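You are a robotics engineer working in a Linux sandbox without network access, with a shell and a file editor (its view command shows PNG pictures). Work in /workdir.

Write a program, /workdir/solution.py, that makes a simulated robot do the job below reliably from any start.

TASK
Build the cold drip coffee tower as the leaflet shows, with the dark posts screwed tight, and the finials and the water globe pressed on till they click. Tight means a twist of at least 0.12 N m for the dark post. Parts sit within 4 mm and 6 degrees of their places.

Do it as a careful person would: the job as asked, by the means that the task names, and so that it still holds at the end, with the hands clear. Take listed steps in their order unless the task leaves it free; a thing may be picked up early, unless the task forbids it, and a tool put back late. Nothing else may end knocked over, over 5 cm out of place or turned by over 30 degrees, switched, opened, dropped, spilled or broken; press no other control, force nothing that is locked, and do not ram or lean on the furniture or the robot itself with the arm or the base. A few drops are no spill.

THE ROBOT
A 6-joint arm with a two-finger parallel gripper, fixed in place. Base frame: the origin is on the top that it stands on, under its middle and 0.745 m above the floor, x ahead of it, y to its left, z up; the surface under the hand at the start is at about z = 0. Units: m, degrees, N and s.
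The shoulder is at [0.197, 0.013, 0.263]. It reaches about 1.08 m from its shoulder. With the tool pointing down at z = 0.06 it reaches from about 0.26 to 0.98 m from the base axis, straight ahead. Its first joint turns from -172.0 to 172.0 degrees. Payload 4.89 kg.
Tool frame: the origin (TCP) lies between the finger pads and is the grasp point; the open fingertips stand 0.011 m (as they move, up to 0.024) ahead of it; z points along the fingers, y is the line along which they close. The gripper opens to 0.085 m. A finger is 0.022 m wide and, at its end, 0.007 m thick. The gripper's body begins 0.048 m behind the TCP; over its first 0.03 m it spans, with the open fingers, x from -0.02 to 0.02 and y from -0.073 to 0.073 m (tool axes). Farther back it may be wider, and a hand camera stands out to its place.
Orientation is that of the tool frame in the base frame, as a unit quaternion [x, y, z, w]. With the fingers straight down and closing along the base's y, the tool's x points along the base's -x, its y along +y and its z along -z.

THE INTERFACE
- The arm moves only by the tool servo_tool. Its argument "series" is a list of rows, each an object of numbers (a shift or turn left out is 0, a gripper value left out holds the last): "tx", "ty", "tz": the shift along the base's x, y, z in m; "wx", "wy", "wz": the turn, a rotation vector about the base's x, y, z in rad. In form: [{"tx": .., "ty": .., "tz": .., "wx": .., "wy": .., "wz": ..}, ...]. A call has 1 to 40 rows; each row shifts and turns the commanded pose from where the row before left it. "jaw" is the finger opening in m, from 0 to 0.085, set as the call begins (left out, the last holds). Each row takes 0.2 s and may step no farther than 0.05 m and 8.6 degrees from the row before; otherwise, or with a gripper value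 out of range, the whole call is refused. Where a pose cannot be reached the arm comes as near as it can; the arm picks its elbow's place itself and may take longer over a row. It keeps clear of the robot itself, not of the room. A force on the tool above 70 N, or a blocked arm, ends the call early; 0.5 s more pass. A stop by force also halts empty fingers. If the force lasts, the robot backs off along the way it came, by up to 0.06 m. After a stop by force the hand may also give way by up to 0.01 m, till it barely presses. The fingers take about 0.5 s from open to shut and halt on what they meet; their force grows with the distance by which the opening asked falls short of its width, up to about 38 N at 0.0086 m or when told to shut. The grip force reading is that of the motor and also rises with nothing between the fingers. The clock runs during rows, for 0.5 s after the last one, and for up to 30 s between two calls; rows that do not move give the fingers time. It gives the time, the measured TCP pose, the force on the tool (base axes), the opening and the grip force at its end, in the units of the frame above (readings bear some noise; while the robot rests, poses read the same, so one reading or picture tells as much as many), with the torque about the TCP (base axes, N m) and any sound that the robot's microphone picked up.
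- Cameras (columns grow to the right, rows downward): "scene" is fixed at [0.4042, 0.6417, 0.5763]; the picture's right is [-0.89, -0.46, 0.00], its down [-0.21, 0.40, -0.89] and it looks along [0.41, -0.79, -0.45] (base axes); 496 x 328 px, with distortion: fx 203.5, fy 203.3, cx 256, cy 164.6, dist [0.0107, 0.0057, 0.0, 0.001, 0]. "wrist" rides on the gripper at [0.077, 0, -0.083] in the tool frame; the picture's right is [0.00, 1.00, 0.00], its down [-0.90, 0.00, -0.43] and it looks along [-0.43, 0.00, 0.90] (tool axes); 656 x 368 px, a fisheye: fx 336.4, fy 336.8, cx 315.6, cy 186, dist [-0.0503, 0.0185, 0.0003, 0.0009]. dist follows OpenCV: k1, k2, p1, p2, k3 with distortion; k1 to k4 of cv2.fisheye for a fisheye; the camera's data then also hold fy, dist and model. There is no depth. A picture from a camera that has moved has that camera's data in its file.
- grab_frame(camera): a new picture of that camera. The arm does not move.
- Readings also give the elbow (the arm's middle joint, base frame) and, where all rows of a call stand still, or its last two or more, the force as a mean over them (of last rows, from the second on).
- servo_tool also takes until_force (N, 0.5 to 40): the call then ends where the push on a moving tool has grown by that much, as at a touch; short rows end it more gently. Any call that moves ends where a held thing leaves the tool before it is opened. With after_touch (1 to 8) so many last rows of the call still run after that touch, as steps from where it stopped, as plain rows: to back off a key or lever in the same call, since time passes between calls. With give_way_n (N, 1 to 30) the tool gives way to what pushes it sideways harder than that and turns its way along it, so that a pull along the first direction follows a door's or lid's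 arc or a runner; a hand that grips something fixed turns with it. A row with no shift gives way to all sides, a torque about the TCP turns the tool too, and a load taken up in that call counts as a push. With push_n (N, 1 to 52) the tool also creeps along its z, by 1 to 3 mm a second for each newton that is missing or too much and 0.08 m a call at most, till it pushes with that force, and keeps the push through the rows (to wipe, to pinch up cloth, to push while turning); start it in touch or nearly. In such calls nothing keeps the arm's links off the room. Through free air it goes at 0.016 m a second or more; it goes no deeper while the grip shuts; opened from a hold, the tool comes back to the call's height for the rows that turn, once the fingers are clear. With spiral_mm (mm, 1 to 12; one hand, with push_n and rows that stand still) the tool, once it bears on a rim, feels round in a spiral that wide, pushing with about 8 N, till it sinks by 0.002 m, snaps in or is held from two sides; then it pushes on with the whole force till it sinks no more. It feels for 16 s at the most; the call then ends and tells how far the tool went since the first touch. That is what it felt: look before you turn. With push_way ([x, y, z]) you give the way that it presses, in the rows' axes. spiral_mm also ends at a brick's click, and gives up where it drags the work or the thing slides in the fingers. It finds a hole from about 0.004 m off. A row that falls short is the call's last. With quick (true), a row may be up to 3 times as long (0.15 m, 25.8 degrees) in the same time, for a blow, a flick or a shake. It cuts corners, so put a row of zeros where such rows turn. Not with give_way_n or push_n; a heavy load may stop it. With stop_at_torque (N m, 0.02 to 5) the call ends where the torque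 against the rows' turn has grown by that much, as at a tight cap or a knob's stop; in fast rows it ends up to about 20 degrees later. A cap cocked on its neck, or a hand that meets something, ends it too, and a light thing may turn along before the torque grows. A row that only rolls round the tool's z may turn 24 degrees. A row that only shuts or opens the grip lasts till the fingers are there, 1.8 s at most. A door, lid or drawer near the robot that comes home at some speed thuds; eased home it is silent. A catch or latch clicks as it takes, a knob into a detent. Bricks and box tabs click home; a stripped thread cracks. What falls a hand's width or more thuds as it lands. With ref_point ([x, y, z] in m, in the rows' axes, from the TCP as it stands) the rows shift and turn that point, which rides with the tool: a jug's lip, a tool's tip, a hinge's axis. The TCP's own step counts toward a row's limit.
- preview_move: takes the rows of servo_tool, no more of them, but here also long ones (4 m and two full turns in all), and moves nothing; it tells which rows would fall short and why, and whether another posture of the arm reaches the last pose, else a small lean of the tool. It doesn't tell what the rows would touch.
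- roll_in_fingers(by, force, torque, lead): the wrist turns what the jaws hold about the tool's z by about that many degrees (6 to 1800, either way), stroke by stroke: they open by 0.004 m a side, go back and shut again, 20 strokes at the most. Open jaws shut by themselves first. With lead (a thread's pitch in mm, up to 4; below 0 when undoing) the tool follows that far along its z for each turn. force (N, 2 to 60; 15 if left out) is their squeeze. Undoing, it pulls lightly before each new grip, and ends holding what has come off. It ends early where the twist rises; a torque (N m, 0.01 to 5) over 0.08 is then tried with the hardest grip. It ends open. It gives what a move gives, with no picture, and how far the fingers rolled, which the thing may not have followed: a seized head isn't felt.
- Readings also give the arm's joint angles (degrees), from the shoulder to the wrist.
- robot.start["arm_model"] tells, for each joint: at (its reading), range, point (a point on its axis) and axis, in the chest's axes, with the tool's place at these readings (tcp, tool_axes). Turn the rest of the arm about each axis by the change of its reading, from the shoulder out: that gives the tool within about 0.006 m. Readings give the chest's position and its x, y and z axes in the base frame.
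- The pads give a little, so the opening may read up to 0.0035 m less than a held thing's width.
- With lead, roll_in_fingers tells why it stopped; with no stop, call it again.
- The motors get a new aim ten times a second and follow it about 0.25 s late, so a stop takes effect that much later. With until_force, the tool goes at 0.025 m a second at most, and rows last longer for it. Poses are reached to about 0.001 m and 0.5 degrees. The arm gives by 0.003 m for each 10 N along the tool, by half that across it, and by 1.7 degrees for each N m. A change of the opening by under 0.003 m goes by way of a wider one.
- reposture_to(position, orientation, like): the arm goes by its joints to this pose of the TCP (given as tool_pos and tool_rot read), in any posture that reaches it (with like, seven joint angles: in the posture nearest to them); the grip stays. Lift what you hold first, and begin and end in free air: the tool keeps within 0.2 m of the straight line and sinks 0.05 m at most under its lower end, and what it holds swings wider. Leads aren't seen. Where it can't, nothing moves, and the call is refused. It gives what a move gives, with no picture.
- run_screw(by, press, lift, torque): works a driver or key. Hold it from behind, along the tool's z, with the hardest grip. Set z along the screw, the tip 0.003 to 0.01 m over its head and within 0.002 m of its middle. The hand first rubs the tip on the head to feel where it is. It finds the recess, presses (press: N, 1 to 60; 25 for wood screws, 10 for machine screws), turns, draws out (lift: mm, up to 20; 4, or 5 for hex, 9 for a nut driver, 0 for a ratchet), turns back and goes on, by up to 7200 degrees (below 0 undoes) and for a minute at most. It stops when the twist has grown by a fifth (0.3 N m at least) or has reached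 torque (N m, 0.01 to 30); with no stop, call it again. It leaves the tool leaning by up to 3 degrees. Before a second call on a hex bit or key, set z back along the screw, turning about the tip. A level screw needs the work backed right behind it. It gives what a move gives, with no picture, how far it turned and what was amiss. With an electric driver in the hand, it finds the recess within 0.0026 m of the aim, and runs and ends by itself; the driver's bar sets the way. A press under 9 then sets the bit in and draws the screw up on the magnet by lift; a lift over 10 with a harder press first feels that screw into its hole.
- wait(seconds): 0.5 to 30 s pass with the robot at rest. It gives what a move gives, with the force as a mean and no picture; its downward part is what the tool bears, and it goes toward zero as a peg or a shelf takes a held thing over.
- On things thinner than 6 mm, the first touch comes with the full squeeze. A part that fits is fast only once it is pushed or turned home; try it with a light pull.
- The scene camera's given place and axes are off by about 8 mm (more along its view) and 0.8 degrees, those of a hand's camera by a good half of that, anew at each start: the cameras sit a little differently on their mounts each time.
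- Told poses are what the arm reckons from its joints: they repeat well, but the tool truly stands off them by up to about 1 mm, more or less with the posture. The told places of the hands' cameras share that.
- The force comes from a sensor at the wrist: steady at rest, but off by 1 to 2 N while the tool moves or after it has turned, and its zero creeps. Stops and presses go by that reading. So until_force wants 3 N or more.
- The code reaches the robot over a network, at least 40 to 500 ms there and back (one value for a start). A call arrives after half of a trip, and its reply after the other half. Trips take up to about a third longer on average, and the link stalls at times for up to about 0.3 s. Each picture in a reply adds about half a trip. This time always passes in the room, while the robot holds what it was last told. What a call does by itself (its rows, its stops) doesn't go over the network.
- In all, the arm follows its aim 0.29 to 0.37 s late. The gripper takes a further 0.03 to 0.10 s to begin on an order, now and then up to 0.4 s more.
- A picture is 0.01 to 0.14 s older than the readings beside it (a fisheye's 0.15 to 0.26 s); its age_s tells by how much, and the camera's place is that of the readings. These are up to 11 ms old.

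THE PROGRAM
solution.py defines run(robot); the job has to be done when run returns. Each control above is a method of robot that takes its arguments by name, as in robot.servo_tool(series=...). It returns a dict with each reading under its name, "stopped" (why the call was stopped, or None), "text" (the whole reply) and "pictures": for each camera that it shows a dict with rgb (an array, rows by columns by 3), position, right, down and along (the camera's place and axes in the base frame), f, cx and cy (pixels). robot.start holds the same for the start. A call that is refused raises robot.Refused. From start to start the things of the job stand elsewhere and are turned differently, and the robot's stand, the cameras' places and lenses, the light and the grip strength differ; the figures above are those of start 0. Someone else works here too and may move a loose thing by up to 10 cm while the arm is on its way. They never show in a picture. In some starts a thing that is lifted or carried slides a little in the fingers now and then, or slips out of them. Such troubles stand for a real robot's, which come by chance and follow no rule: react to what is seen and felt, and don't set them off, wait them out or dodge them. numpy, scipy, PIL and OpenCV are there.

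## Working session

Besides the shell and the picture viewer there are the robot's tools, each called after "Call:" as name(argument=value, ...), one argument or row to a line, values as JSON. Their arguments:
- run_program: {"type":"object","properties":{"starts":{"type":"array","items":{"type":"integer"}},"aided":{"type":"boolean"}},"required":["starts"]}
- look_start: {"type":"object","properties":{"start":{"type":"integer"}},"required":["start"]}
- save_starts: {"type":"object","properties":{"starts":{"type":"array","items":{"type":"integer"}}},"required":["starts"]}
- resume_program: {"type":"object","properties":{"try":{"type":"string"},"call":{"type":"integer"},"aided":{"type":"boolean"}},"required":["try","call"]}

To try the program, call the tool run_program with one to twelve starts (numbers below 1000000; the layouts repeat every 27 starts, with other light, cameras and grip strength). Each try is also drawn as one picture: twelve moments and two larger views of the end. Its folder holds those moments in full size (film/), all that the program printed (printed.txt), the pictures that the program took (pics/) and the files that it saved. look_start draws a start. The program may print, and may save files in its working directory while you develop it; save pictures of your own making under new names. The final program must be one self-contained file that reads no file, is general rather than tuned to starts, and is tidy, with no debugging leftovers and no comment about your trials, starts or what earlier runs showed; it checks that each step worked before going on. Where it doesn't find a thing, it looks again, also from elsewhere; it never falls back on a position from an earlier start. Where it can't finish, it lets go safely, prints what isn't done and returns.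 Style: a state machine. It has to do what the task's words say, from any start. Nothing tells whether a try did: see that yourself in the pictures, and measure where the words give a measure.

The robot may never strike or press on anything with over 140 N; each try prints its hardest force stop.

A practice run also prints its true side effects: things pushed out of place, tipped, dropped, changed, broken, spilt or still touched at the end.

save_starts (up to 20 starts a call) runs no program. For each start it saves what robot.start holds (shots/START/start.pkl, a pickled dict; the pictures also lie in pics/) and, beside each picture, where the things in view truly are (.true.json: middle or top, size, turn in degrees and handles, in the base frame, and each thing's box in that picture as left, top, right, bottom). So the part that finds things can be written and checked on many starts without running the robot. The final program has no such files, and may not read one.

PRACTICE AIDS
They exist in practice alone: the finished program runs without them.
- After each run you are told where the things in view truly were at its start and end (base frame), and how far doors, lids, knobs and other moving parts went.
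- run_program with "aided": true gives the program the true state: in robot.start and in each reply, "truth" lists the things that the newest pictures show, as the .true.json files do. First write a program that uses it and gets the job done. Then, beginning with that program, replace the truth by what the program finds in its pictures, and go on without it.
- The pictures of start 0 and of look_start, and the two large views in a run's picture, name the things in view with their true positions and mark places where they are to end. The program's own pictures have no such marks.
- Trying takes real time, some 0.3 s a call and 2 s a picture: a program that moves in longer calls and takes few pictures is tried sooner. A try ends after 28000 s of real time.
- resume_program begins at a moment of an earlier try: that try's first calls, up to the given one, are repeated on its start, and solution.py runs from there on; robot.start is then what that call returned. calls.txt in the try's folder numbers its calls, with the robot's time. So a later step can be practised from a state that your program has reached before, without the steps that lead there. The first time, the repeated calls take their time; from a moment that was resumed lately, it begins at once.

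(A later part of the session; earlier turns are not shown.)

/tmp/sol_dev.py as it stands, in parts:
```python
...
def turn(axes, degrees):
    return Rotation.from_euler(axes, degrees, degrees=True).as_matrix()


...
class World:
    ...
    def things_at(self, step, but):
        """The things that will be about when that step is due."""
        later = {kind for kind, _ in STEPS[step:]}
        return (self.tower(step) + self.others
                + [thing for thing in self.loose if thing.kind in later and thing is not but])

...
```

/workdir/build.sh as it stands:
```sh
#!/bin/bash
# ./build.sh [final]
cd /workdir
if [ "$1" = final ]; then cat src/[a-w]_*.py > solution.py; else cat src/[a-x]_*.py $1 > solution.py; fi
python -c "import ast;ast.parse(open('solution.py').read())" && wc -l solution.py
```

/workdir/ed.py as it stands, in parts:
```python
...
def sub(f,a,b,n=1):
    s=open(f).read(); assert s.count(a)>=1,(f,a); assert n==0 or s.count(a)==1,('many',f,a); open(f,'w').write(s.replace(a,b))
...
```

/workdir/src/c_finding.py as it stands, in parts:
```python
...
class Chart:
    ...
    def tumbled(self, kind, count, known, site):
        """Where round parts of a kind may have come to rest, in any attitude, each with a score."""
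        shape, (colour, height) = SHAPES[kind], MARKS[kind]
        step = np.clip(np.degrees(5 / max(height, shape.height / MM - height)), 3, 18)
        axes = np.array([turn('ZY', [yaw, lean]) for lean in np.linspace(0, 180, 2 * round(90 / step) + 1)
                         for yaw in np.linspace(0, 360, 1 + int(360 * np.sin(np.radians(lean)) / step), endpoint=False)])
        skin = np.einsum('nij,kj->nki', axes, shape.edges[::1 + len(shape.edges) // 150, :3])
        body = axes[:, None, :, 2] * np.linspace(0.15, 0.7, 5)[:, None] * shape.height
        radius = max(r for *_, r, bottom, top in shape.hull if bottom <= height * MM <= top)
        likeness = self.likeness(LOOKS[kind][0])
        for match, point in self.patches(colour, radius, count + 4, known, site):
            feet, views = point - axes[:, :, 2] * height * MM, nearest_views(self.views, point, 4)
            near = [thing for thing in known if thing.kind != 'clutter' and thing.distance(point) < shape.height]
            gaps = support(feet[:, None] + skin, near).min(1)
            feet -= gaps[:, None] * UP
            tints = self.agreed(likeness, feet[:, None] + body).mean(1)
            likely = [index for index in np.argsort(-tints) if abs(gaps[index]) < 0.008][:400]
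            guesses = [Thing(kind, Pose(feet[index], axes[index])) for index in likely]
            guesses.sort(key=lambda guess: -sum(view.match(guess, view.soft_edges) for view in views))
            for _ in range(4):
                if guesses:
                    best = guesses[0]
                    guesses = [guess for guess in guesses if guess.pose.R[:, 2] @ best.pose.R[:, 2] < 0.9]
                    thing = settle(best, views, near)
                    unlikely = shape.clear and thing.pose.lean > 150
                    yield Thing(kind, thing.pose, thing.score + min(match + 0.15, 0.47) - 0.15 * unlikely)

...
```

```bash
cd /workdir && head -c 28000 src/d_planning.py
```

```text
# ---------------------------------------------------------------- keeping clear

SHOULDER = np.array([0.06, 0.0, 0.263])
UPPER_ARM, FOREARM = 0.425, 0.392
PEDESTAL = Thing('pedestal', standing(SHOULDER * [1, 1, 0]))


def attitude(yaw, tilt=0.0):
    """The tool's axes with the fingers down, then tilted forward along the yaw."""
    return turn('ZY', [yaw, -tilt]) @ np.diag([-1.0, 1.0, -1.0])


def posture(places, axes):
    """For tool poses: the centres of balls along the arm, the last joint's angle, and the reach to spare."""
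    wrist3 = places - 0.242 * axes[:, :, 2]
    radius = np.hypot(*(wrist3 - SHOULDER)[:, :2].T)
    swing = heading(wrist3 - SHOULDER) - np.degrees(np.arcsin(np.minimum(0.134 / radius, 1)))
    left = polar(swing + 90)
    onward = unit(np.cross(axes[:, :, 2], left))
    span = wrist3 - 0.1 * onward - 0.134 * left - SHOULDER
    length = np.linalg.norm(span, axis=1, keepdims=True)
    along = (UPPER_ARM ** 2 - FOREARM ** 2 + length ** 2) / (2 * length)
    elbow = along * unit(span) + np.sqrt(np.maximum(UPPER_ARM ** 2 - along ** 2, 0)) * np.cross(unit(span), left)
    balls = [share * elbow + 0.138 * left for share in np.linspace(0.5, 1, 5)]
    balls += [elbow + side * left for side in (0.027, 0.08)]
    balls += [elbow + share * (span - elbow) + 0.007 * left for share in np.linspace(0.1, 1, 9)]
    balls += [span + side * left for side in (-0.013, 0.05, 0.09, 0.134)]
    balls += [span + 0.134 * left + share * onward for share in (0.05, 0.11)]
    roll = np.degrees(np.arctan2((axes[:, :, 1] * onward).sum(1), -(axes[:, :, 0] * onward).sum(1)))
    spare = np.min([0.815 - length[:, 0], length[:, 0] - 0.162, (174 - np.abs(roll)) * MM,
                    (span * polar(swing)).sum(1) - 0.122, 0.9 - np.abs((axes[:, :, 2] * left).sum(1))], axis=0)
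    return SHOULDER + np.stack(balls, 1), roll, spare


ARM_RADII = np.r_[[0.07] * 7, [0.055] * 15]
PALM = MM * np.array([(0, 0, -72, 27), (0, 0, -110, 49), (0, 0, -155, 49), (0, 0, -200, 52), (0, 0, -260, 55),
                      (85, 0, -100, 45)])


def hand_balls(width):
    """Balls (x, y, z, radius) round the fingers' ends, and round the rest of the hand and its camera."""
    pad, tip = width / 2 / MM, fingertip_advance(width) / MM
    ends = [(x, pad + 3.5, tip - back, 6.5) for x in (-7, 0, 7) for back in (4, 12, 20)]
    ends += [(x, pad + 8, tip - 28, 11) for x in (-5, 5)]
    rest = [(x, y, z, radius) for x in (-7, 7) for y, z, radius in
            ((pad + 16, tip - 48, 19), (pad / 2 + 32, tip / 2 - 67, 21), (48, -87, 25))]
    ends, rest = (MM * np.vstack([balls, np.multiply(balls, [1, -1, 1, 1])]) for balls in (ends, rest))
    return ends, np.vstack([rest, PALM])


def thing_balls(thing):
    """Balls that together cover a thing."""
    across = np.arange(-6, 7) * 0.014
    levels = np.linspace(0.004, thing.shape.height - 0.004, 1 + int(thing.shape.height / 0.014))
    points = thing.pose(list(itertools.product(across, across, levels)))
    depths = -thing.distance(points)
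    points = points[(depths > -0.002) & (depths < 0.016)]
    return np.c_[points, np.full(len(points), 0.012)]


class Body:
    """The robot, with an opening and perhaps a load (in the tool's axes), among things.

    It also keeps away from snags, the poses at which it has met something unforeseen.
    """
    FAR = 0.04
    CRUISE = 0.09

    def __init__(self, things, snags, width, load=None):
        self.things, self.snags = things, snags
        ends, rest = hand_balls(width)
        self.balls = np.vstack([ends, rest, *([thing_balls(load)] if load else [])])
        self.ends, self.hand = len(ends), len(ends) + len(rest)

    def clearance(self, poses, touching=None, floor=0.0, reserve=0.008):
        """The room round the robot at each pose, below zero where it can't be with some reach in reserve.

        With a list of things that are being worked at, the load isn't counted, nor are the
        fingers' ends against these things and the table.
        """
        places, axes = np.array([pose.p for pose in poses]), np.array([pose.R for pose in poses])
        links, _, spare = posture(places, axes)
        balls = self.balls if touching is None else self.balls[:self.hand]
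        centres = np.concatenate([places[:, None] + balls[:, :3] @ axes.transpose(0, 2, 1), links], 1)
        radii = np.broadcast_to(np.r_[balls[:, 3], ARM_RADII], centres.shape[:2])
        gaps = centres[..., 2] - radii
        gaps[:, :len(balls)] -= floor
        if touching is not None:
            gaps[:, :self.ends] = self.FAR
        for thing in [PEDESTAL, Mounting(), *self.things]:
            near = np.linalg.norm(centres - thing.middle, axis=2) < thing.extent + radii + self.FAR
            near[:, :self.ends] &= thing not in (touching or ())
            near[:, len(balls):] &= thing is not PEDESTAL
            if near.any():
                gaps[near] = np.minimum(gaps[near], thing.distance(centres[near]) - radii[near])
        room = np.minimum(gaps.min(1), self.FAR)
        for snag in self.snags:
            apart = np.linalg.norm(places - snag.p, axis=1) + 0.07 * np.linalg.norm(axes - snag.R, axis=(1, 2))
            room = np.minimum(room, apart - 0.015)
        return np.where(spare > reserve, room, -1.0)

    def column(self, foot):
        """Poses straight above this one, as far up as the robot can go."""
        poses = [foot.shifted(rise * UP) for rise in (0, 0.02, 0.04, 0.06, 0.09, 0.12, 0.15, 0.19, 0.24, 0.3)]
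        room = self.clearance(poses, (), reserve=0.002)
        blocked = np.flatnonzero(room[1:] < max(min(room[0], 0), -0.5) - 0.003)
        return poses[:blocked[0] + 1] if len(blocked) else poses

    def route(self, start, goal, lowest):
        """Poses to go through: up from the start, across, and down to the goal; None if there is no way.

        Where it can, it goes across above the lowest height, and high enough to clear any loose part.
        """
        ups, downs = self.column(start), self.column(goal)
        poses = ups + downs + stations(start, goal)
        places = np.array([pose.p for pose in poses])
        turns = np.array([Rotation.from_matrix(pose.R).as_quat() for pose in poses])
        lengths = (np.linalg.norm(places[:, None] - places, axis=2) + 0.04
                   + 0.1 * np.arccos(np.minimum(np.abs(turns @ turns.T), 1)))
        upright = np.zeros(lengths.shape, bool)
        upright[0, :len(ups)] = upright[len(ups):len(ups) + len(downs), len(ups)] = True
        for floor, margin in ((max(lowest, self.CRUISE), 0.02), (lowest, 0.02), (lowest, 0.008),
                              (lowest / 3, 0.008), (0.0, 0.008), (0.0, 0.0)):
            room = np.r_[margin, self.clearance(poses[1:], floor=floor, reserve=0.002)]
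            links = np.where(np.outer(room >= margin, room >= margin) | upright, lengths, 0)
            sure = upright.copy()
            for _ in range(400):
                before = dijkstra(links, indices=0, return_predecessors=True)[1]
                path = [len(ups)]
                while path[0] > 0:
                    path.insert(0, before[path[0]])
                if path[0] < 0:
                    break
                doubtful = [leg for leg in zip(path, path[1:]) if not sure[leg]]
                if not doubtful:
                    return [poses[index] for index in path[1:]]
                a, b = max(doubtful, key=lambda leg: lengths[leg])
                if self.clearance(between(poses[a], poses[b], 0.015, 6), floor=floor, reserve=0.002).min() >= margin:
                    sure[a, b] = sure[b, a] = True
                else:
                    links[a, b] = links[b, a] = 0
        return None


def between(start, goal, step, degrees):
    """Poses at even steps from after the start up to the goal."""
    twist = start.twist_to(goal)
    count = int(max(np.linalg.norm(twist[:3]) / step, np.degrees(np.linalg.norm(twist[3:])) / degrees)) + 1
    return [start.twisted(twist * (index + 1) / count, start.p) for index in range(count)]


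def stations(start, goal, count=80):
    """Poses strewn about the way from start to goal, turned the way round that the wrist allows."""
    ends = np.array([start.p, goal.p])
    axes = np.array([start.R, goal.R])
    yaws = heading(axes[:, :, 1]) - 90
    tilts = np.degrees(np.arctan2(-axes[:, 2, 0], -axes[:, 2, 2]))
    wound = heading(ends - SHOULDER) - posture(ends, axes)[1]
    yaws = wound + wrap(yaws - wound)
    chance = np.random.default_rng(0)
    poses = []
    for wild, share in itertools.product((False, True), np.linspace(0, 1, count)):
        weights = np.array([1 - share, share])
        aside = chance.normal(0, 0.13 if wild else 0.06, 3) * [1, 1, 0] + chance.uniform(0, 0.28) * UP
        yaw, tilt = weights @ yaws + wild * chance.normal(0, 25), weights @ tilts * (1 - wild * chance.random())
        poses.append(Pose(weights @ ends + aside, attitude(yaw, tilt)))
    return poses


# ---------------------------------------------------------------- the parts and their places

@dataclass
class Part:
    """How a kind of part is gripped and where it sits (mm)."""
    width: float        # between the fingers
    low: float          # the fingertips stay so far above its foot
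    band: float         # the height of the middle of what they grip
    seat: float         # the height of its foot in the tower
    entry: float        # how deep it goes onto or into its mate
    mate: str
    joint: str = 'rests'
    outer: bool = False
    rests: float = 0    # the lean at which it is laid down, if it has a good one
    shows: float = 0.3  # its outline fits at least so well from close by


PARTS = {
    'dark post': Part(22, 64, 83, 28, 7, 'studs', 'screws', outer=True, rests=90),
    'carafe': Part(44, 59.5, 68, 24, 5, 'base'),
    'ring plate': Part(68, 1.8, 6, 116, 26, 'dark post'),
    'glass': Part(51, 47, 60, 118, 8, 'ring plate'),
    'filter': Part(10, 37, 42, 130, 58, 'glass'),
    'dish': Part(54, 7, 12, 181, 7, 'glass'),
    'pale post': Part(18.5, 76, 94, 126, 16, 'dark post', outer=True, rests=90),
    'valve plate': Part(68, 1.8, 6, 230, 20, 'pale post'),
    'finial': Part(17.5, 2, 8, 240.5, 10, 'pale post', 'clicks', outer=True, rests=90, shows=0.7),
    'valve': Part(28, 30, 34.5, 210, 30, 'valve plate', rests=68, shows=0.5),
    'globe': Part(52, 65, 72, 249, 13, 'valve plate', 'clicks'),
    'lid': Part(17.5, 18.5, 24, 322, 7, 'globe'),
}

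# The leaflet's steps: a kind of part, and its pose on the base.
STEPS = [(kind, standing(polar(corner, POST_CIRCLE * part.outer) * MM + part.seat * MM * UP))
         for kind, part in PARTS.items() for corner in CORNERS[:3 if part.outer else 1]]


@dataclass
class Grasp:
    hand: Pose          # the tool in the part's axes
    width: float
    cost: float = 0.0
    skew: int = 0       # the closing fingers turn the part by so many degrees
    spare: float = 0.022

    @property
    def opening(self):
        return min(self.width + self.spare + abs(self.skew) * 0.7 * MM, 0.079)


def upright_grasps(kind, to_mount):
    part = PARTS[kind]

    def grasp(spot, yaw, tilt, width, cost, skew=0):
        axes = attitude(yaw + skew, tilt)
        tip = (part.low + 11 * abs(np.sin(np.radians(tilt)))) * MM
        band = max(part.band * MM, tip + 0.002)
        ahead = (band - tip) / np.cos(np.radians(tilt)) - fingertip_advance(width * MM)
        place = np.array([spot * MM, 0, band]) + ahead * axes[:, 2]
        return Grasp(Pose(place, axes), width * MM, cost + abs(tilt) / 16 + 0.05 * (tilt < 0) + abs(skew) / 10, skew)

    if 'plate' in kind:
        found = [grasp(9, 0, 0, part.width, 0), grasp(9, 180, 0, part.width, 0.3)]
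        if not to_mount:
            found += [grasp(spot, yaw, tilt, 26, 0.5 + spot / 100) for spot in (44, 54, 62)
                      for yaw in (0, 180) for tilt in range(-42, 43, 6)]
            found += [grasp(58, yaw, tilt if yaw else -tilt, 26, 1, skew)
                      for yaw in (0, 180) for skew in (-24, -12, 12, 24) for tilt in (24, 30, 36)]
    else:
        most = 56 if not to_mount else 0 if part.joint == 'screws' else 16 if kind == 'valve' else 24
        found = [grasp(0, 0, tilt, part.width, 0) for tilt in range(-min(most, 24), most + 1, 8)]
    return found


def lying_grasps(thing, purpose):
    """The hand comes aslant, so that the fingertips clear both what the part lies on and its foot."""
    part, down, post = PARTS[thing.kind], -thing.pose.R[2], 'post' in thing.kind
    if purpose == 'mount' and thing.kind in ('dark post', 'filter'):
        return
    least, most = {'mount': (-46, 46), 'stand': (-80, 48), 'lay': (-135, 135)}[purpose]
    lowest = {'mount': 0, 'stand': part.low - 14, 'lay': part.band - 8}[purpose] * (post or thing.kind == 'glass')
    ways = itertools.product(range(-66, 37, 6), (1, -1), (0, -10, 10, -20, 20) if purpose == 'lay' else (0,),
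                             np.linspace(0, lowest, 1 + int(lowest / 15)), (1.2, 3.5)[:1 + post])
    for tilt, side, roll, lower, gap in ways:
        slant, spare = tilt + side * thing.pose.lean, 8 if purpose == 'lay' else 14
        axes, middle = turn('z', roll) @ attitude(90 - 90 * side, slant), (part.band - lower) * UP
        tip = middle + 6 * axes[:, 2]
        tip[2] = max(tip[2], part.low - lower - 12 * (thing.kind == 'filter') + 11 * abs(axes[2, 0]))
        corner = np.abs(down @ axes[:, :2]) @ [11, (part.width + spare) / 2 + 7]
        tip -= down * max((tip - middle) @ down + corner + gap - part.width / 2, 0)
        hand = Pose(tip * MM - fingertip_advance(part.width * MM) * axes[:, 2], axes)
        if least < slant < most and (roll == 0 or abs(tilt) < 20 and (tip - middle) @ axes[:, 2] > 1):
            cost = abs(slant) / 25 * (purpose != 'lay') + (tilt / 70) ** 2 + abs(roll) / 20 + lower / 50
            if (thing.distance(thing.pose(hand(PALM[:2, :3]))) > PALM[:2, 3]).all():
                yield Grasp(hand, part.width * MM, cost, spare=spare * MM)


def top_touches(thing, offset):
    """Shut fingertips on top of a lying part, set off so far to its left; the most upright first."""
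    skin = thing.pose(thing.shape.edges[:, :3])
    top = skin[skin[:, 2] > skin[:, 2].max() - MM].mean(0)
    radius = top[2] - thing.pose(thing.pose.local(top) * UP)[2]
    leans = sorted(itertools.product((0, -12, 12, -24, 24), (0, -15, 15, -30, 30)), key=np.linalg.norm)
    for lean, yaw in itertools.product(leans, (90, -90)):
        axes = turn('ZXY', [thing.pose.yaw, *lean]) @ attitude(yaw)
        aside = offset - radius * np.sin(np.radians(lean[0]))
        tip = top + aside * thing.pose.R[:, 1] + 7 * MM * abs(axes[2, 1]) * UP
        hand = thing.pose.inverse() @ Pose(tip - fingertip_advance(0) * axes[:, 2], axes)
        yield Grasp(hand, 0.0, np.linalg.norm(lean) / 25, spare=0.0)


def grasps(thing, purpose):
    """The ways to hold a part in order to 'mount' it, or to 'stand' or 'lay' it elsewhere; the best first."""
    found = lying_grasps(thing, purpose) if thing.lying else upright_grasps(thing.kind, purpose == 'mount')
    return sorted(found, key=lambda grasp: grasp.cost)


@dataclass
class Stand:
    """A pose of the tool at a part, and how good it is."""
    tool: Pose
    merit: float


def best_stand(part, grasp, body, rise, touching=()):
    """The best turn of a grasp round a part, with room to come and go from that far above; or None."""
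    turns = [0] if part.lying or not grasp.width else np.arange(0, 360, part.shape.symmetry or 10)
    tools = [part.pose @ standing((0, 0, 0), angle) @ grasp.hand for angle in turns]
    room = body.clearance(tools + [tool.shifted(rise * UP) for tool in tools], touching).reshape(2, -1).min(0)
    roll = posture(np.array([tool.p for tool in tools]), np.array([tool.R for tool in tools]))[1]
    merits = np.where(room >= 0, 80 * np.minimum(room, 0.007) + 15 * np.minimum(room, 0.03) - 0.4 * np.abs(roll) / 180, -np.inf)
    return Stand(tools[merits.argmax()], merits.max()) if room.max() >= 0 else None


def hover_height(kind):
    """How far above its grasp the open hand is clear of a part, and sees it well."""
    return max(SHAPES[kind].height - PARTS[kind].low * MM + 0.022, 0.05)


@dataclass
class Transfer:
    """A part, how to grip it, and the spot where it is to go (None: the tower); or the strokes that nudge it there."""
    thing: Thing
    grasp: Grasp
    merit: float
    spot: Pose = None
    strokes: tuple = ()


class World:
    """What is known of the table: the base and the steps done on it, loose parts, and other things."""
    LOOK_GAP = 0.022
    ABSENT = 0.25

    def __init__(self):
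        self.leaflet = None
        self.base = None
        self.done = 0
        self.loose = []
        self.unsure = []
        self.snags = []
        self.others = []
        self.ground = None
        self.clutter = None
        self.first_clutter = None

    def seat(self, step):
        kind, pose = STEPS[step]
        return Thing(kind, self.base.pose @ pose)

    def tower(self, steps=None):
        if self.base is None:
            return []
        built = [self.seat(step) for step in range(self.done if steps is None else steps)]
        built = [thing.at(thing.pose.shifted(-THREAD_DEPTH * UP)) if thing.kind == 'dark post' else thing
                 for thing in built]
        return [self.base, Thing('studs', self.base.pose), *built]

    def things(self, but=None):
        return [thing for thing in self.tower() + self.loose + self.others if thing is not but]

    def things_at(self, step, but):
        """The things that will be about when that step is due."""
        later = {kind for kind, _ in STEPS[step:]}
        return (self.tower(step) + self.others
                + [thing for thing in self.loose if thing.kind in later and thing is not but])

    def follow_tower(self, views, spread=2):
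        """Corrects the base's pose by the tower's solid parts; returns whether they showed there."""
        tower = self.tower()
        found = fit([thing for thing in tower if not thing.shape.clear], views,
                    freedoms(x=spread, y=spread, rz=spread), tower + self.loose, self.base.pose.p)
        if found.score > 0.35:
            self.base.pose = found.motion @ self.base.pose
        return found.score > 0.35

    def find_seat(self, view, held):
        """The pose of the seat that is due, by the parts it lies on; None if the tower isn't there."""
        self.loose.append(held)
        shown = self.follow_tower([view])
        self.loose.remove(held)
        seat, things = self.seat(self.done), self.tower() + [held]
        mates = [thing for thing in things if thing.kind == PARTS[seat.kind].mate]
        mates = [mate for mate in mates if mate.distance(seat.pose.p) < 0.003] or mates
        twists = freedoms(x=0.7, y=0.7, **({'rz': 0.7} if len(mates) > 1 or mates[0].shape.symmetry else {}))
        return fit(mates, [view], twists, things, seat.pose.p).motion @ seat.pose if shown else None

    def find_tower(self, chart):
        """Looks for the tower all over the table, at every turn; returns whether it showed."""
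        base = max(chart.upright('base', 1, []), key=lambda thing: thing.score, default=None)
        if base is None or base.score < 0.55:
            return False
        trials = []
        for yaw in range(0, 360 if self.done else 120, 8):
            self.base = base.at(standing(base.pose.p, yaw))
            tower = self.tower()
            marks = [thing for thing in tower if thing.kind in ('studs', 'dark post', 'pale post', 'finial')]
            found = fit(marks, chart.views, freedoms(x=0.5, y=0.5, rz=2), tower, base.pose.p)
            trials.append((found.score, found.motion @ self.base.pose))
        score, self.base.pose = max(trials, key=lambda trial: trial[0])
        return score > 0.3

    def gone(self, view, held=()):
        """The loose parts that should show well in a view but don't."""
        things = self.things() + list(held)
        ways = [(thing, view.camera.p - thing.middle) for thing in self.loose]
        near = [thing for thing, way in ways if np.linalg.norm(way) < min(0.45, 2 * way[2])]
        fits = [(thing, locate(thing, [view], things, 2)) for thing in near]
        return [thing for thing, found in fits if found.score < self.ABSENT
                and found.points > 0.6 * len(thing.shape.contour(thing.pose.local(view.camera.p))[0])]

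    def top_shows(self, views):
        """Whether the part that was mounted last is seen in its seat."""
        tower = self.tower()
        solid = [thing for thing in tower if not thing.shape.clear]
        found = fit(tower[-1:], views, freedoms(x=1, y=1, z=1), solid)
        return found.score > self.ABSENT

    def review(self, views):
        """Follows what still shows, and makes the other parts unsure; returns whether the tower was found."""
        if not self.follow_tower(views, 3) and not self.find_tower(Chart(views)):
            return False
        for thing in self.loose:
            again = locate(thing, views, self.things(), 2)
            if again.score > self.ABSENT + 0.08 or not again.points:
                thing.pose = again.motion @ thing.pose
            else:
                self.unsure.append(thing)
        self.unsure = [thing for thing in self.loose if thing in self.unsure]
        return True

    def missing(self, load):
        """The kinds of the things that are still needed, but aren't known."""
        kinds = [kind for kind, _ in STEPS[self.done:]] + ['rack']
        for thing in self.loose + self.others + [load] * bool(load):
            if thing.kind in kinds:
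                kinds.remove(thing.kind)
        return kinds

    def search(self, views, doubted, load, site):
        """Looks for the doubted parts anew, for all that is missing, and for whatever else is about.

        With the site of a mishap, parts may also have tumbled, and those found anew count as unsure.
        As a load may hide a doubted part, none is given up while there is one.
        """
        chart = Chart(views)
        self.loose = [thing for thing in self.loose if thing not in doubted]
        self.others = [thing for thing in self.others if thing is not self.clutter]
        wanted = self.missing(load) + ['block'] * all(thing.kind != 'block' for thing in self.others)
        large = [kind for kind in wanted if SHAPES[kind].symmetry or kind == 'block']
        for kinds in (large, [kind for kind in wanted if kind not in large]):
            for thing in chart.choose(kinds, self.things(), doubted, site, self.first_clutter):
                (self.loose if thing.kind in PARTS else self.others).append(thing)
                self.unsure += [thing] * (site is not None and thing.kind in MARKS)
        for thing in doubted if load else ():
            self.loose += [thing] * (thing.kind in self.missing(load))
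        self.unsure = [thing for thing in self.loose if thing in self.unsure]
        self.ground, self.clutter = chart.ground(self.things())
        self.others.append(self.clutter)
        if site is None:
            self.first_clutter = self.clutter

    def close_up_poses(self, site, body, lowest):
        """Up to four poses, far apart, from which the camera has a clear view of a site."""
        axes = [attitude(yaw, tilt) for yaw in range(0, 360, 30) for tilt in (-15, 0, 12)]
        poses = [Pose(site - R @ CAMERA_MOUNT((0, 0, back)), R) for R in axes for back in (0.24, 0.31)]
        eyes = np.array([pose(CAMERA_MOUNT.p) for pose in poses])
        sights = site + (eyes - site)[:, None] * np.linspace(0.2, 1, 30)[:, None]
        hidden = support(sights, self.tower() + [self.leaflet]).min(1) < 0.01
        merits = np.where(body.clearance(poses, floor=lowest) > 0.015, -0.1 * hidden, -np.inf)
        merits -= np.linalg.norm(eyes - site, axis=1)
        apart, chosen = np.full(len(poses), 0.15), []
        while len(chosen) < 4 and np.isfinite(merits.max()):
            best = np.argmax(merits + 2 * apart)
            chosen.append(poses[best])
            apart = np.minimum(apart, np.linalg.norm(eyes - eyes[best], axis=1))
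            merits[apart < 0.04] = -np.inf
        return sorted(chosen, key=lambda pose: wrap(pose.yaw - heading(pose.p - SHOULDER)))

    def pick_stand(self, thing, grasp, things):
        body = Body(things, self.snags, grasp.opening)
        return best_stand(thing, grasp, body, hover_height(thing.kind), () if grasp.width else things)

    def seat_stand(self, step, grasp, things):
        seat = self.seat(step)
        part = PARTS[seat.kind]
        mates = [thing for thing in things if thing.distance(thing_balls(seat)[:, :3]).min() < 0.006]
        rise = max(part.entry * MM + self.LOOK_GAP, hover_height(seat.kind))
        return best_stand(seat, grasp, Body(things, self.snags, grasp.width + 0.012), rise, mates)

    def mounting(self, thing, step, things):
        """The best way to take a part from where it is to its seat, or None."""
        best = None
        for grasp in grasps(thing, 'mount'):
            if best and best.merit > 2 - grasp.cost:
                break
            pick = self.pick_stand(thing, grasp, things)
            place = pick and self.seat_stand(step, grasp, things)
            if place and (best is None or pick.merit + place.merit - grasp.cost > best.merit):
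                best = Transfer(thing, grasp, pick.merit + place.merit - grasp.cost)
        return best

    def free_spots(self, thing, lying=False):
        """Poses on the table where a part would have room, upright or on its side, the handiest first."""
        cells = np.array(list(itertools.product(np.arange(0.24, 0.9, 0.015), np.arange(-0.5, 0.45, 0.015), [0])))
        cells = cells[(np.abs(np.linalg.norm(cells - PEDESTAL.pose.p, axis=1) - 0.6) < 0.26)
                      & (Chart.at(self.ground, cells) > 0.025)]
        lean = lying * (PARTS[thing.kind].rests or (thing.pose.lean if thing.lying else 90))
        balls = np.array([(x, y, z, radius) for x, y, radius, bottom, top in thing.shape.hull
                          for z in np.linspace(bottom, top, 3 if lying else 1)])
        spots = []
        for yaw in range(0, 360, 45) if lying else range(0, thing.shape.symmetry or 1, 20):
            rest = leaning((0, 0, 0), yaw, lean)
            rest = rest.shifted(-lying * rest(thing.shape.edges[:, :3])[:, 2].min() * UP)
            points = cells[:, None] + rest(balls[:, :3]) * [1, 1, 0] + 0.008 * UP
            room = np.min([other.distance(points) for other in self.things(thing)], axis=0)
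            room = (np.minimum(room, Chart.at(self.ground, points) + 0.01) - balls[:, 3]).min(1)
            way = np.linalg.norm(cells - thing.pose.p, axis=1) + np.linalg.norm(cells - self.base.pose.p, axis=1)
            spots += [(length - 12 * min(gap, 0.05), rest.shifted(cell))
                      for length, gap, cell in zip(way, room, cells) if gap > 0.025]
        chosen = []
        for _, pose in sorted(spots, key=lambda spot: spot[0]):
            if all(np.linalg.norm(pose.p - other.p) > 0.04 or abs(pose.yaw - other.yaw) > 25 for other in chosen):
                chosen.append(pose)
                yield pose

    def picks(self, thing, purpose, things, most=None):
        """The ways to take a part up, the best first."""
        stands = [(self.pick_stand(thing, grasp, things), grasp) for grasp in grasps(thing, purpose)[:most]]
        ways = [Transfer(thing, grasp, stand.merit - grasp.cost) for stand, grasp in stands if stand]
        return sorted(ways, key=lambda way: -way.merit)

    def shifting(self, thing, step):
        """A way to move a part now to a spot from which it can be mounted in its turn, or None.

        A lying part is laid where it is handier if it can't be stood up at once; so is the valve,
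        which hardly stands on its tip.
        """
        now, then = self.things(thing), self.things_at(step, thing)
        purposes = ['stand'] if not thing.lying else ['lay', 'stand'] if thing.kind == 'valve' els
```

```bash
cd /workdir && tail -c +28001 src/d_planning.py; cat ed.py sm.py
```

```text
e ['stand', 'lay']
        for purpose in purposes:
            picks, best = self.picks(thing, purpose, now)[:5], None
            for spot in itertools.islice(self.free_spots(thing, purpose == 'lay'), 50 if picks else 0):
                there = thing.at(spot)
                later = self.mounting(there, step, then)
                if purpose == 'lay' and not later and thing.kind != 'valve':
                    later = next(iter(self.picks(there, 'stand', now, 8)), None)
                for pick in picks if later else ():
                    put = self.pick_stand(there, pick.grasp, now)
                    if put and (best is None or pick.merit + put.merit + later.merit > best.merit + 0.15):
                        best = Transfer(thing, pick.grasp, pick.merit + put.merit + later.merit, spot)
            if best:
                return best
        return None

    def may_slide(self, thing, *legs):
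        """Whether a part stays on the table, and meets nothing, when it is shifted by these legs in turn."""
        corners = np.cumsum([0 * UP, *legs], axis=0)
        path = thing_balls(thing)[:, :3] + np.linspace(corners[:-1], corners[1:], 9).reshape(-1, 1, 3)
        gaps = np.min([other.distance(path) for other in self.things(thing)], axis=(0, 2))
        return gaps.min() > min(gaps[0] - 0.003, 0.005) and Chart.at(self.ground, path[-1]).min() > 0

    def may_stroke(self, thing, touch, stroke):
        """Whether the arm has good room all along a stroke on a part."""
        stands = (self.pick_stand(thing.at(thing.pose.shifted(share * stroke)), touch, self.things(thing))
                  for share in (0, 0.5, 1))
        return all(stand and stand.merit > 0.25 for stand in stands)

    def nudging(self, thing):
        """The first leg of a way to drag a lying part along, and roll it aside, till the fingers get round it."""
        things, left = self.things(thing), thing.pose.R[:, 1]
        ways = itertools.product(np.arange(-4, 5) * 0.025, np.arange(-3, 4) * 0.0165)
        for dragged, rolled in sorted(ways, key=lambda way: abs(way[0]) + 2 * abs(way[1]))[1:]:
            drag, roll = polar(thing.pose.yaw, dragged), rolled * left
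            there = thing.at(thing.pose.shifted(drag + roll))
            if self.may_slide(thing, drag, roll) and self.picks(there, 'lay', things):
                strokes = (drag,) if dragged else (0.011 * unit(roll), 0.022 * unit(roll))
                for touch in top_touches(thing, 0 if dragged else 0.004 * np.sign(rolled)):
                    if self.may_stroke(thing, touch, strokes[-1]):
                        return Transfer(thing, touch, 0, thing.pose.shifted(np.mean(strokes, axis=0)), strokes)
        return None

    def drawing_near(self, thing):
        """A way to drag a plate that lies too far off for a grip toward the robot, or None."""
        way = unit((PEDESTAL.pose.p - thing.pose.p) * [1, 1, 0])
        edge = max(thing.pose(polar(CORNERS, POST_CIRCLE * MM) + thing.shape.height * UP), key=way.dot) + 0.006 * way
        for tilt, swing, side, aside in itertools.product((36, 42, 48, 54), (0, -20, 15), (1, -1), (0, -30, 30)):
            axes = attitude(heading(-way) + swing, tilt) @ turn('z', 90 * side)
            tool = Pose(edge + axes @ (0, 0.007 * side, -fingertip_advance(0)), axes)
            stroke = polar(heading(way) + aside, 0.05)
            touch = Grasp(thing.pose.inverse() @ tool, 0.0, spare=0.0)
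            if self.may_stroke(thing, touch, stroke) and self.may_slide(thing, stroke):
                return Transfer(thing, touch, 0, thing.pose.shifted(stroke), (stroke,))
        return None

    def freeing(self, thing, last_steps):
        """A way to shift a part that can't be mounted as it is, or else a neighbour that is in its way."""
        near = sorted((other for other in self.loose if other is not thing and other.distance(thing.middle) < 0.12),
                      key=lambda other: other.distance(thing.middle))
        shift, purpose = self.shifting(thing, self.done), 'lay' if thing.lying else 'stand'
        for count in range(1, 0 if shift or self.picks(thing, purpose, self.things(thing)) else len(near) + 1):
            if self.picks(thing, purpose, [other for other in self.things(thing) if other not in near[:count]]):
                shift = self.shifting(near[count - 1], last_steps[near[count - 1].kind])
                break
        if shift is None and 'plate' in thing.kind:
            return self.drawing_near(thing)
        return self.nudging(thing) if shift is None and thing.lying else shift

    def parking(self, held, grasp):
        """A spot where a held part can be put down, if possible one to mount it from; or None."""
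        things = self.things()
        for lying in (False, True)[:1 + (held.kind in MARKS)]:
            spots = [spot for spot in itertools.islice(self.free_spots(held, lying), 30)
                     if self.pick_stand(held.at(spot), grasp, things)]
            handy = (spot for spot in spots if self.mounting(held.at(spot), self.done, things))
            if spots:
                return next(handy, spots[0])
        return None

    def next_transfer(self):
        """First fetches parts that couldn't be mounted from where they are; else sees to the step that is due."""
        last_steps = {kind: step for step, (kind, _) in enumerate(STEPS) if step >= self.done}
        due = STEPS[self.done][0]
        for thing in self.loose:
            step = last_steps[thing.kind]
            then = [other for other in self.things_at(step, thing) if other.kind != thing.kind or other not in self.loose]
            if thing.kind != due and not self.mounting(thing, step, then):
                out_of_reach = 'plate' in thing.kind and not self.picks(thing, 'stand', [])
                shift = self.drawing_near(thing) if out_of_reach else self.shifting(thing, step)
                if shift:
                    return shift
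        ready = [thing for thing in self.loose if thing.kind == due]
        ways = [self.mounting(thing, self.done, self.things(thing)) for thing in ready]
        if any(ways):
            return max(filter(None, ways), key=lambda way: way.merit - np.linalg.norm(way.thing.pose.p))
        return next(filter(None, (self.freeing(thing, last_steps) for thing in ready)), None)
A,B,C,D,E,F,X=['/workdir/src/%s.py'%n for n in 'a_geometry b_vision c_finding d_planning e_arm f_job x_debug'.split()]
def sub(f,a,b,n=1):
    s=open(f).read(); assert s.count(a)>=1,(f,a); assert n==0 or s.count(a)==1,('many',f,a); open(f,'w').write(s.replace(a,b))
def span(f,a,b,new):
    s=open(f).read(); i=s.index(a); j=s.index(b,i+1) if b else len(s); open(f,'w').write(s[:i]+new+s[j:])
import sys,glob,re,os
for d in sorted(glob.glob('runs/%s*'%sys.argv[1]),key=lambda d:int(re.findall(r'start(\d+)',d)[0])):
    f=d+'/log.txt' if os.path.exists(d+'/log.txt') else d+'/printed.txt'
    L=open(f).read().split('\n'); print('#####',d); cur='';pecks=0;out=[];low=[]
    def flush():
        global pecks
        if pecks>1: out.append('%s:%d pecks'%(cur,pecks))
        pecks=0
    for l in L:
        if l.startswith('== step'):
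            flush(); m=re.match(r'== step (\d+) ([a-z ]+) \[',l); cur=m[1]+' '+m[2]
            if 'spot' in l: out.append('shift '+m[2]+(' skew' if 'skew 0' not in l else ''))
        elif l.startswith('    feel 5'): pecks+=1
        elif 'SLID' in l: out.append('\n  '+cur+' '+l.strip()[:120])
        elif l.startswith('   !'):
            if 'snap' in l and 'force on the tool ch' in l or 'roll_in' in l and ('None None 10' in l or 'torque asked' in l): continue
            out.append('\n  '+cur+' '+l.strip()[:130])
        elif l.startswith('   found'): out.append(l.strip()[:200].replace('np.float32',''))
        elif l and not l.startswith((' ','==')): flush(); out.append('\n  '+cur+' >> '+l[:160])
        elif l.startswith('  File') : out.append('\n'+l)
        m=re.match(r'    fit v(\d+) ([a-z ]+) x\d+ dof\d score (\S+) n(\d+)',l)
        if m and float(m[3])<.45 and int(m[4])>0 and m[2]!='studs': low.append('v%s %s %s'%(m[1],m[2],m[3]))
    print(' | '.join(out)); 
    if low: print('  low:',', '.join(dict.fromkeys(low)))
```

```bash
cd /workdir && python - <<'E'
from ed import *
sub(C,"""        axes = np.array([turn('ZY', [yaw, lean]) for lean in np.linspace(0, 180, 2 * round(90 / step) + 1)
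                         for yaw in np.linspace(0, 360, 1 + int(360 * np.sin(np.radians(lean)) / step), endpoint=False)])
""","""        leans = np.linspace(0, 180, 2 * round(90 / step) + 1)
        counts = 1 + (360 * np.sin(np.radians(leans)) / step).astype(int)
        axes = np.array([turn('ZY', [yaw, lean]) for lean, count in zip(leans, counts)
                         for yaw in np.linspace(0, 360, count, endpoint=False)])
""")
E
grep -n "count" src/c_finding.py | sed -n 1,40p
```

```text
88:        count = int(reach / self.STEP)
89:        return np.dstack([*np.mgrid[-count:count + 1, -count:count + 1], np.zeros((2 * count + 1,) * 2)]) * self.STEP
91:    def peaks(self, plane, patterns, count, apart):
96:        for _ in range(count):
117:    def upright(self, kind, count, known):
127:        peaks = self.peaks(plane, patterns, count + (4 if shape.clear else 2), np.clip(1.3 * shape.radius, 0.02, 0.045))
148:    def patches(self, colour, radius, count, known, site):
164:        for _ in range(count):
170:    def tumbled(self, kind, count, known, site):
175:        counts = 1 + (360 * np.sin(np.radians(leans)) / step).astype(int)
176:        axes = np.array([turn('ZY', [yaw, lean]) for lean, count in zip(leans, counts)
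177:                         for yaw in np.linspace(0, 360, count, endpoint=False)])
182:        for match, point in self.patches(colour, radius, count + 4, known, site):
209:            offers += self.upright(kind, wanted.count(kind), known)
211:                offers += self.tumbled(kind, wanted.count(kind), known + [clutter], site)
```

```bash
cd /workdir && python - <<'E'
from ed import *
sub(C,"""        counts = 1 + (360 * np.sin(np.radians(leans)) / step).astype(int)
        axes = np.array([turn('ZY', [yaw, lean]) for lean, count in zip(leans, counts)
                         for yaw in np.linspace(0, 360, count, endpoint=False)])
""","""        rings = 1 + (360 * np.sin(np.radians(leans)) / step).astype(int)
        axes = np.array([turn('ZY', [yaw, lean]) for lean, ring in zip(leans, rings)
                         for yaw in np.linspace(0, 360, ring, endpoint=False)])
""")
sub(D,"""    merits = np.where(room >= 0, 80 * np.minimum(room, 0.007) + 15 * np.minimum(room, 0.03) - 0.4 * np.abs(roll) / 180, -np.inf)
""","""    merits = 80 * np.minimum(room, 0.007) + 15 * np.minimum(room, 0.03) - 0.4 * np.abs(roll) / 180
    merits[room < 0] = -np.inf
""")
sub(D,"""            then = [other for other in self.things_at(step, thing) if other.kind != thing.kind or other not in self.loose]
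""","""            then = [other for other in self.things_at(step, thing)
                    if other.kind != thing.kind or other not in self.loose]
""")
E
awk 'length>120 {print FILENAME": "FNR}' src/[a-w]*.py; cp -r src keep/src_v6; ./build.sh; df -h /workdir /tmp | head; du -sh runs
```

```text
2148 solution.py
Filesystem      Size  Used Avail Use% Mounted on
/dev/vda        252G  6.6G   75G   9% /
/dev/vda        252G  6.6G   75G   9% /
5.0G	runs
```

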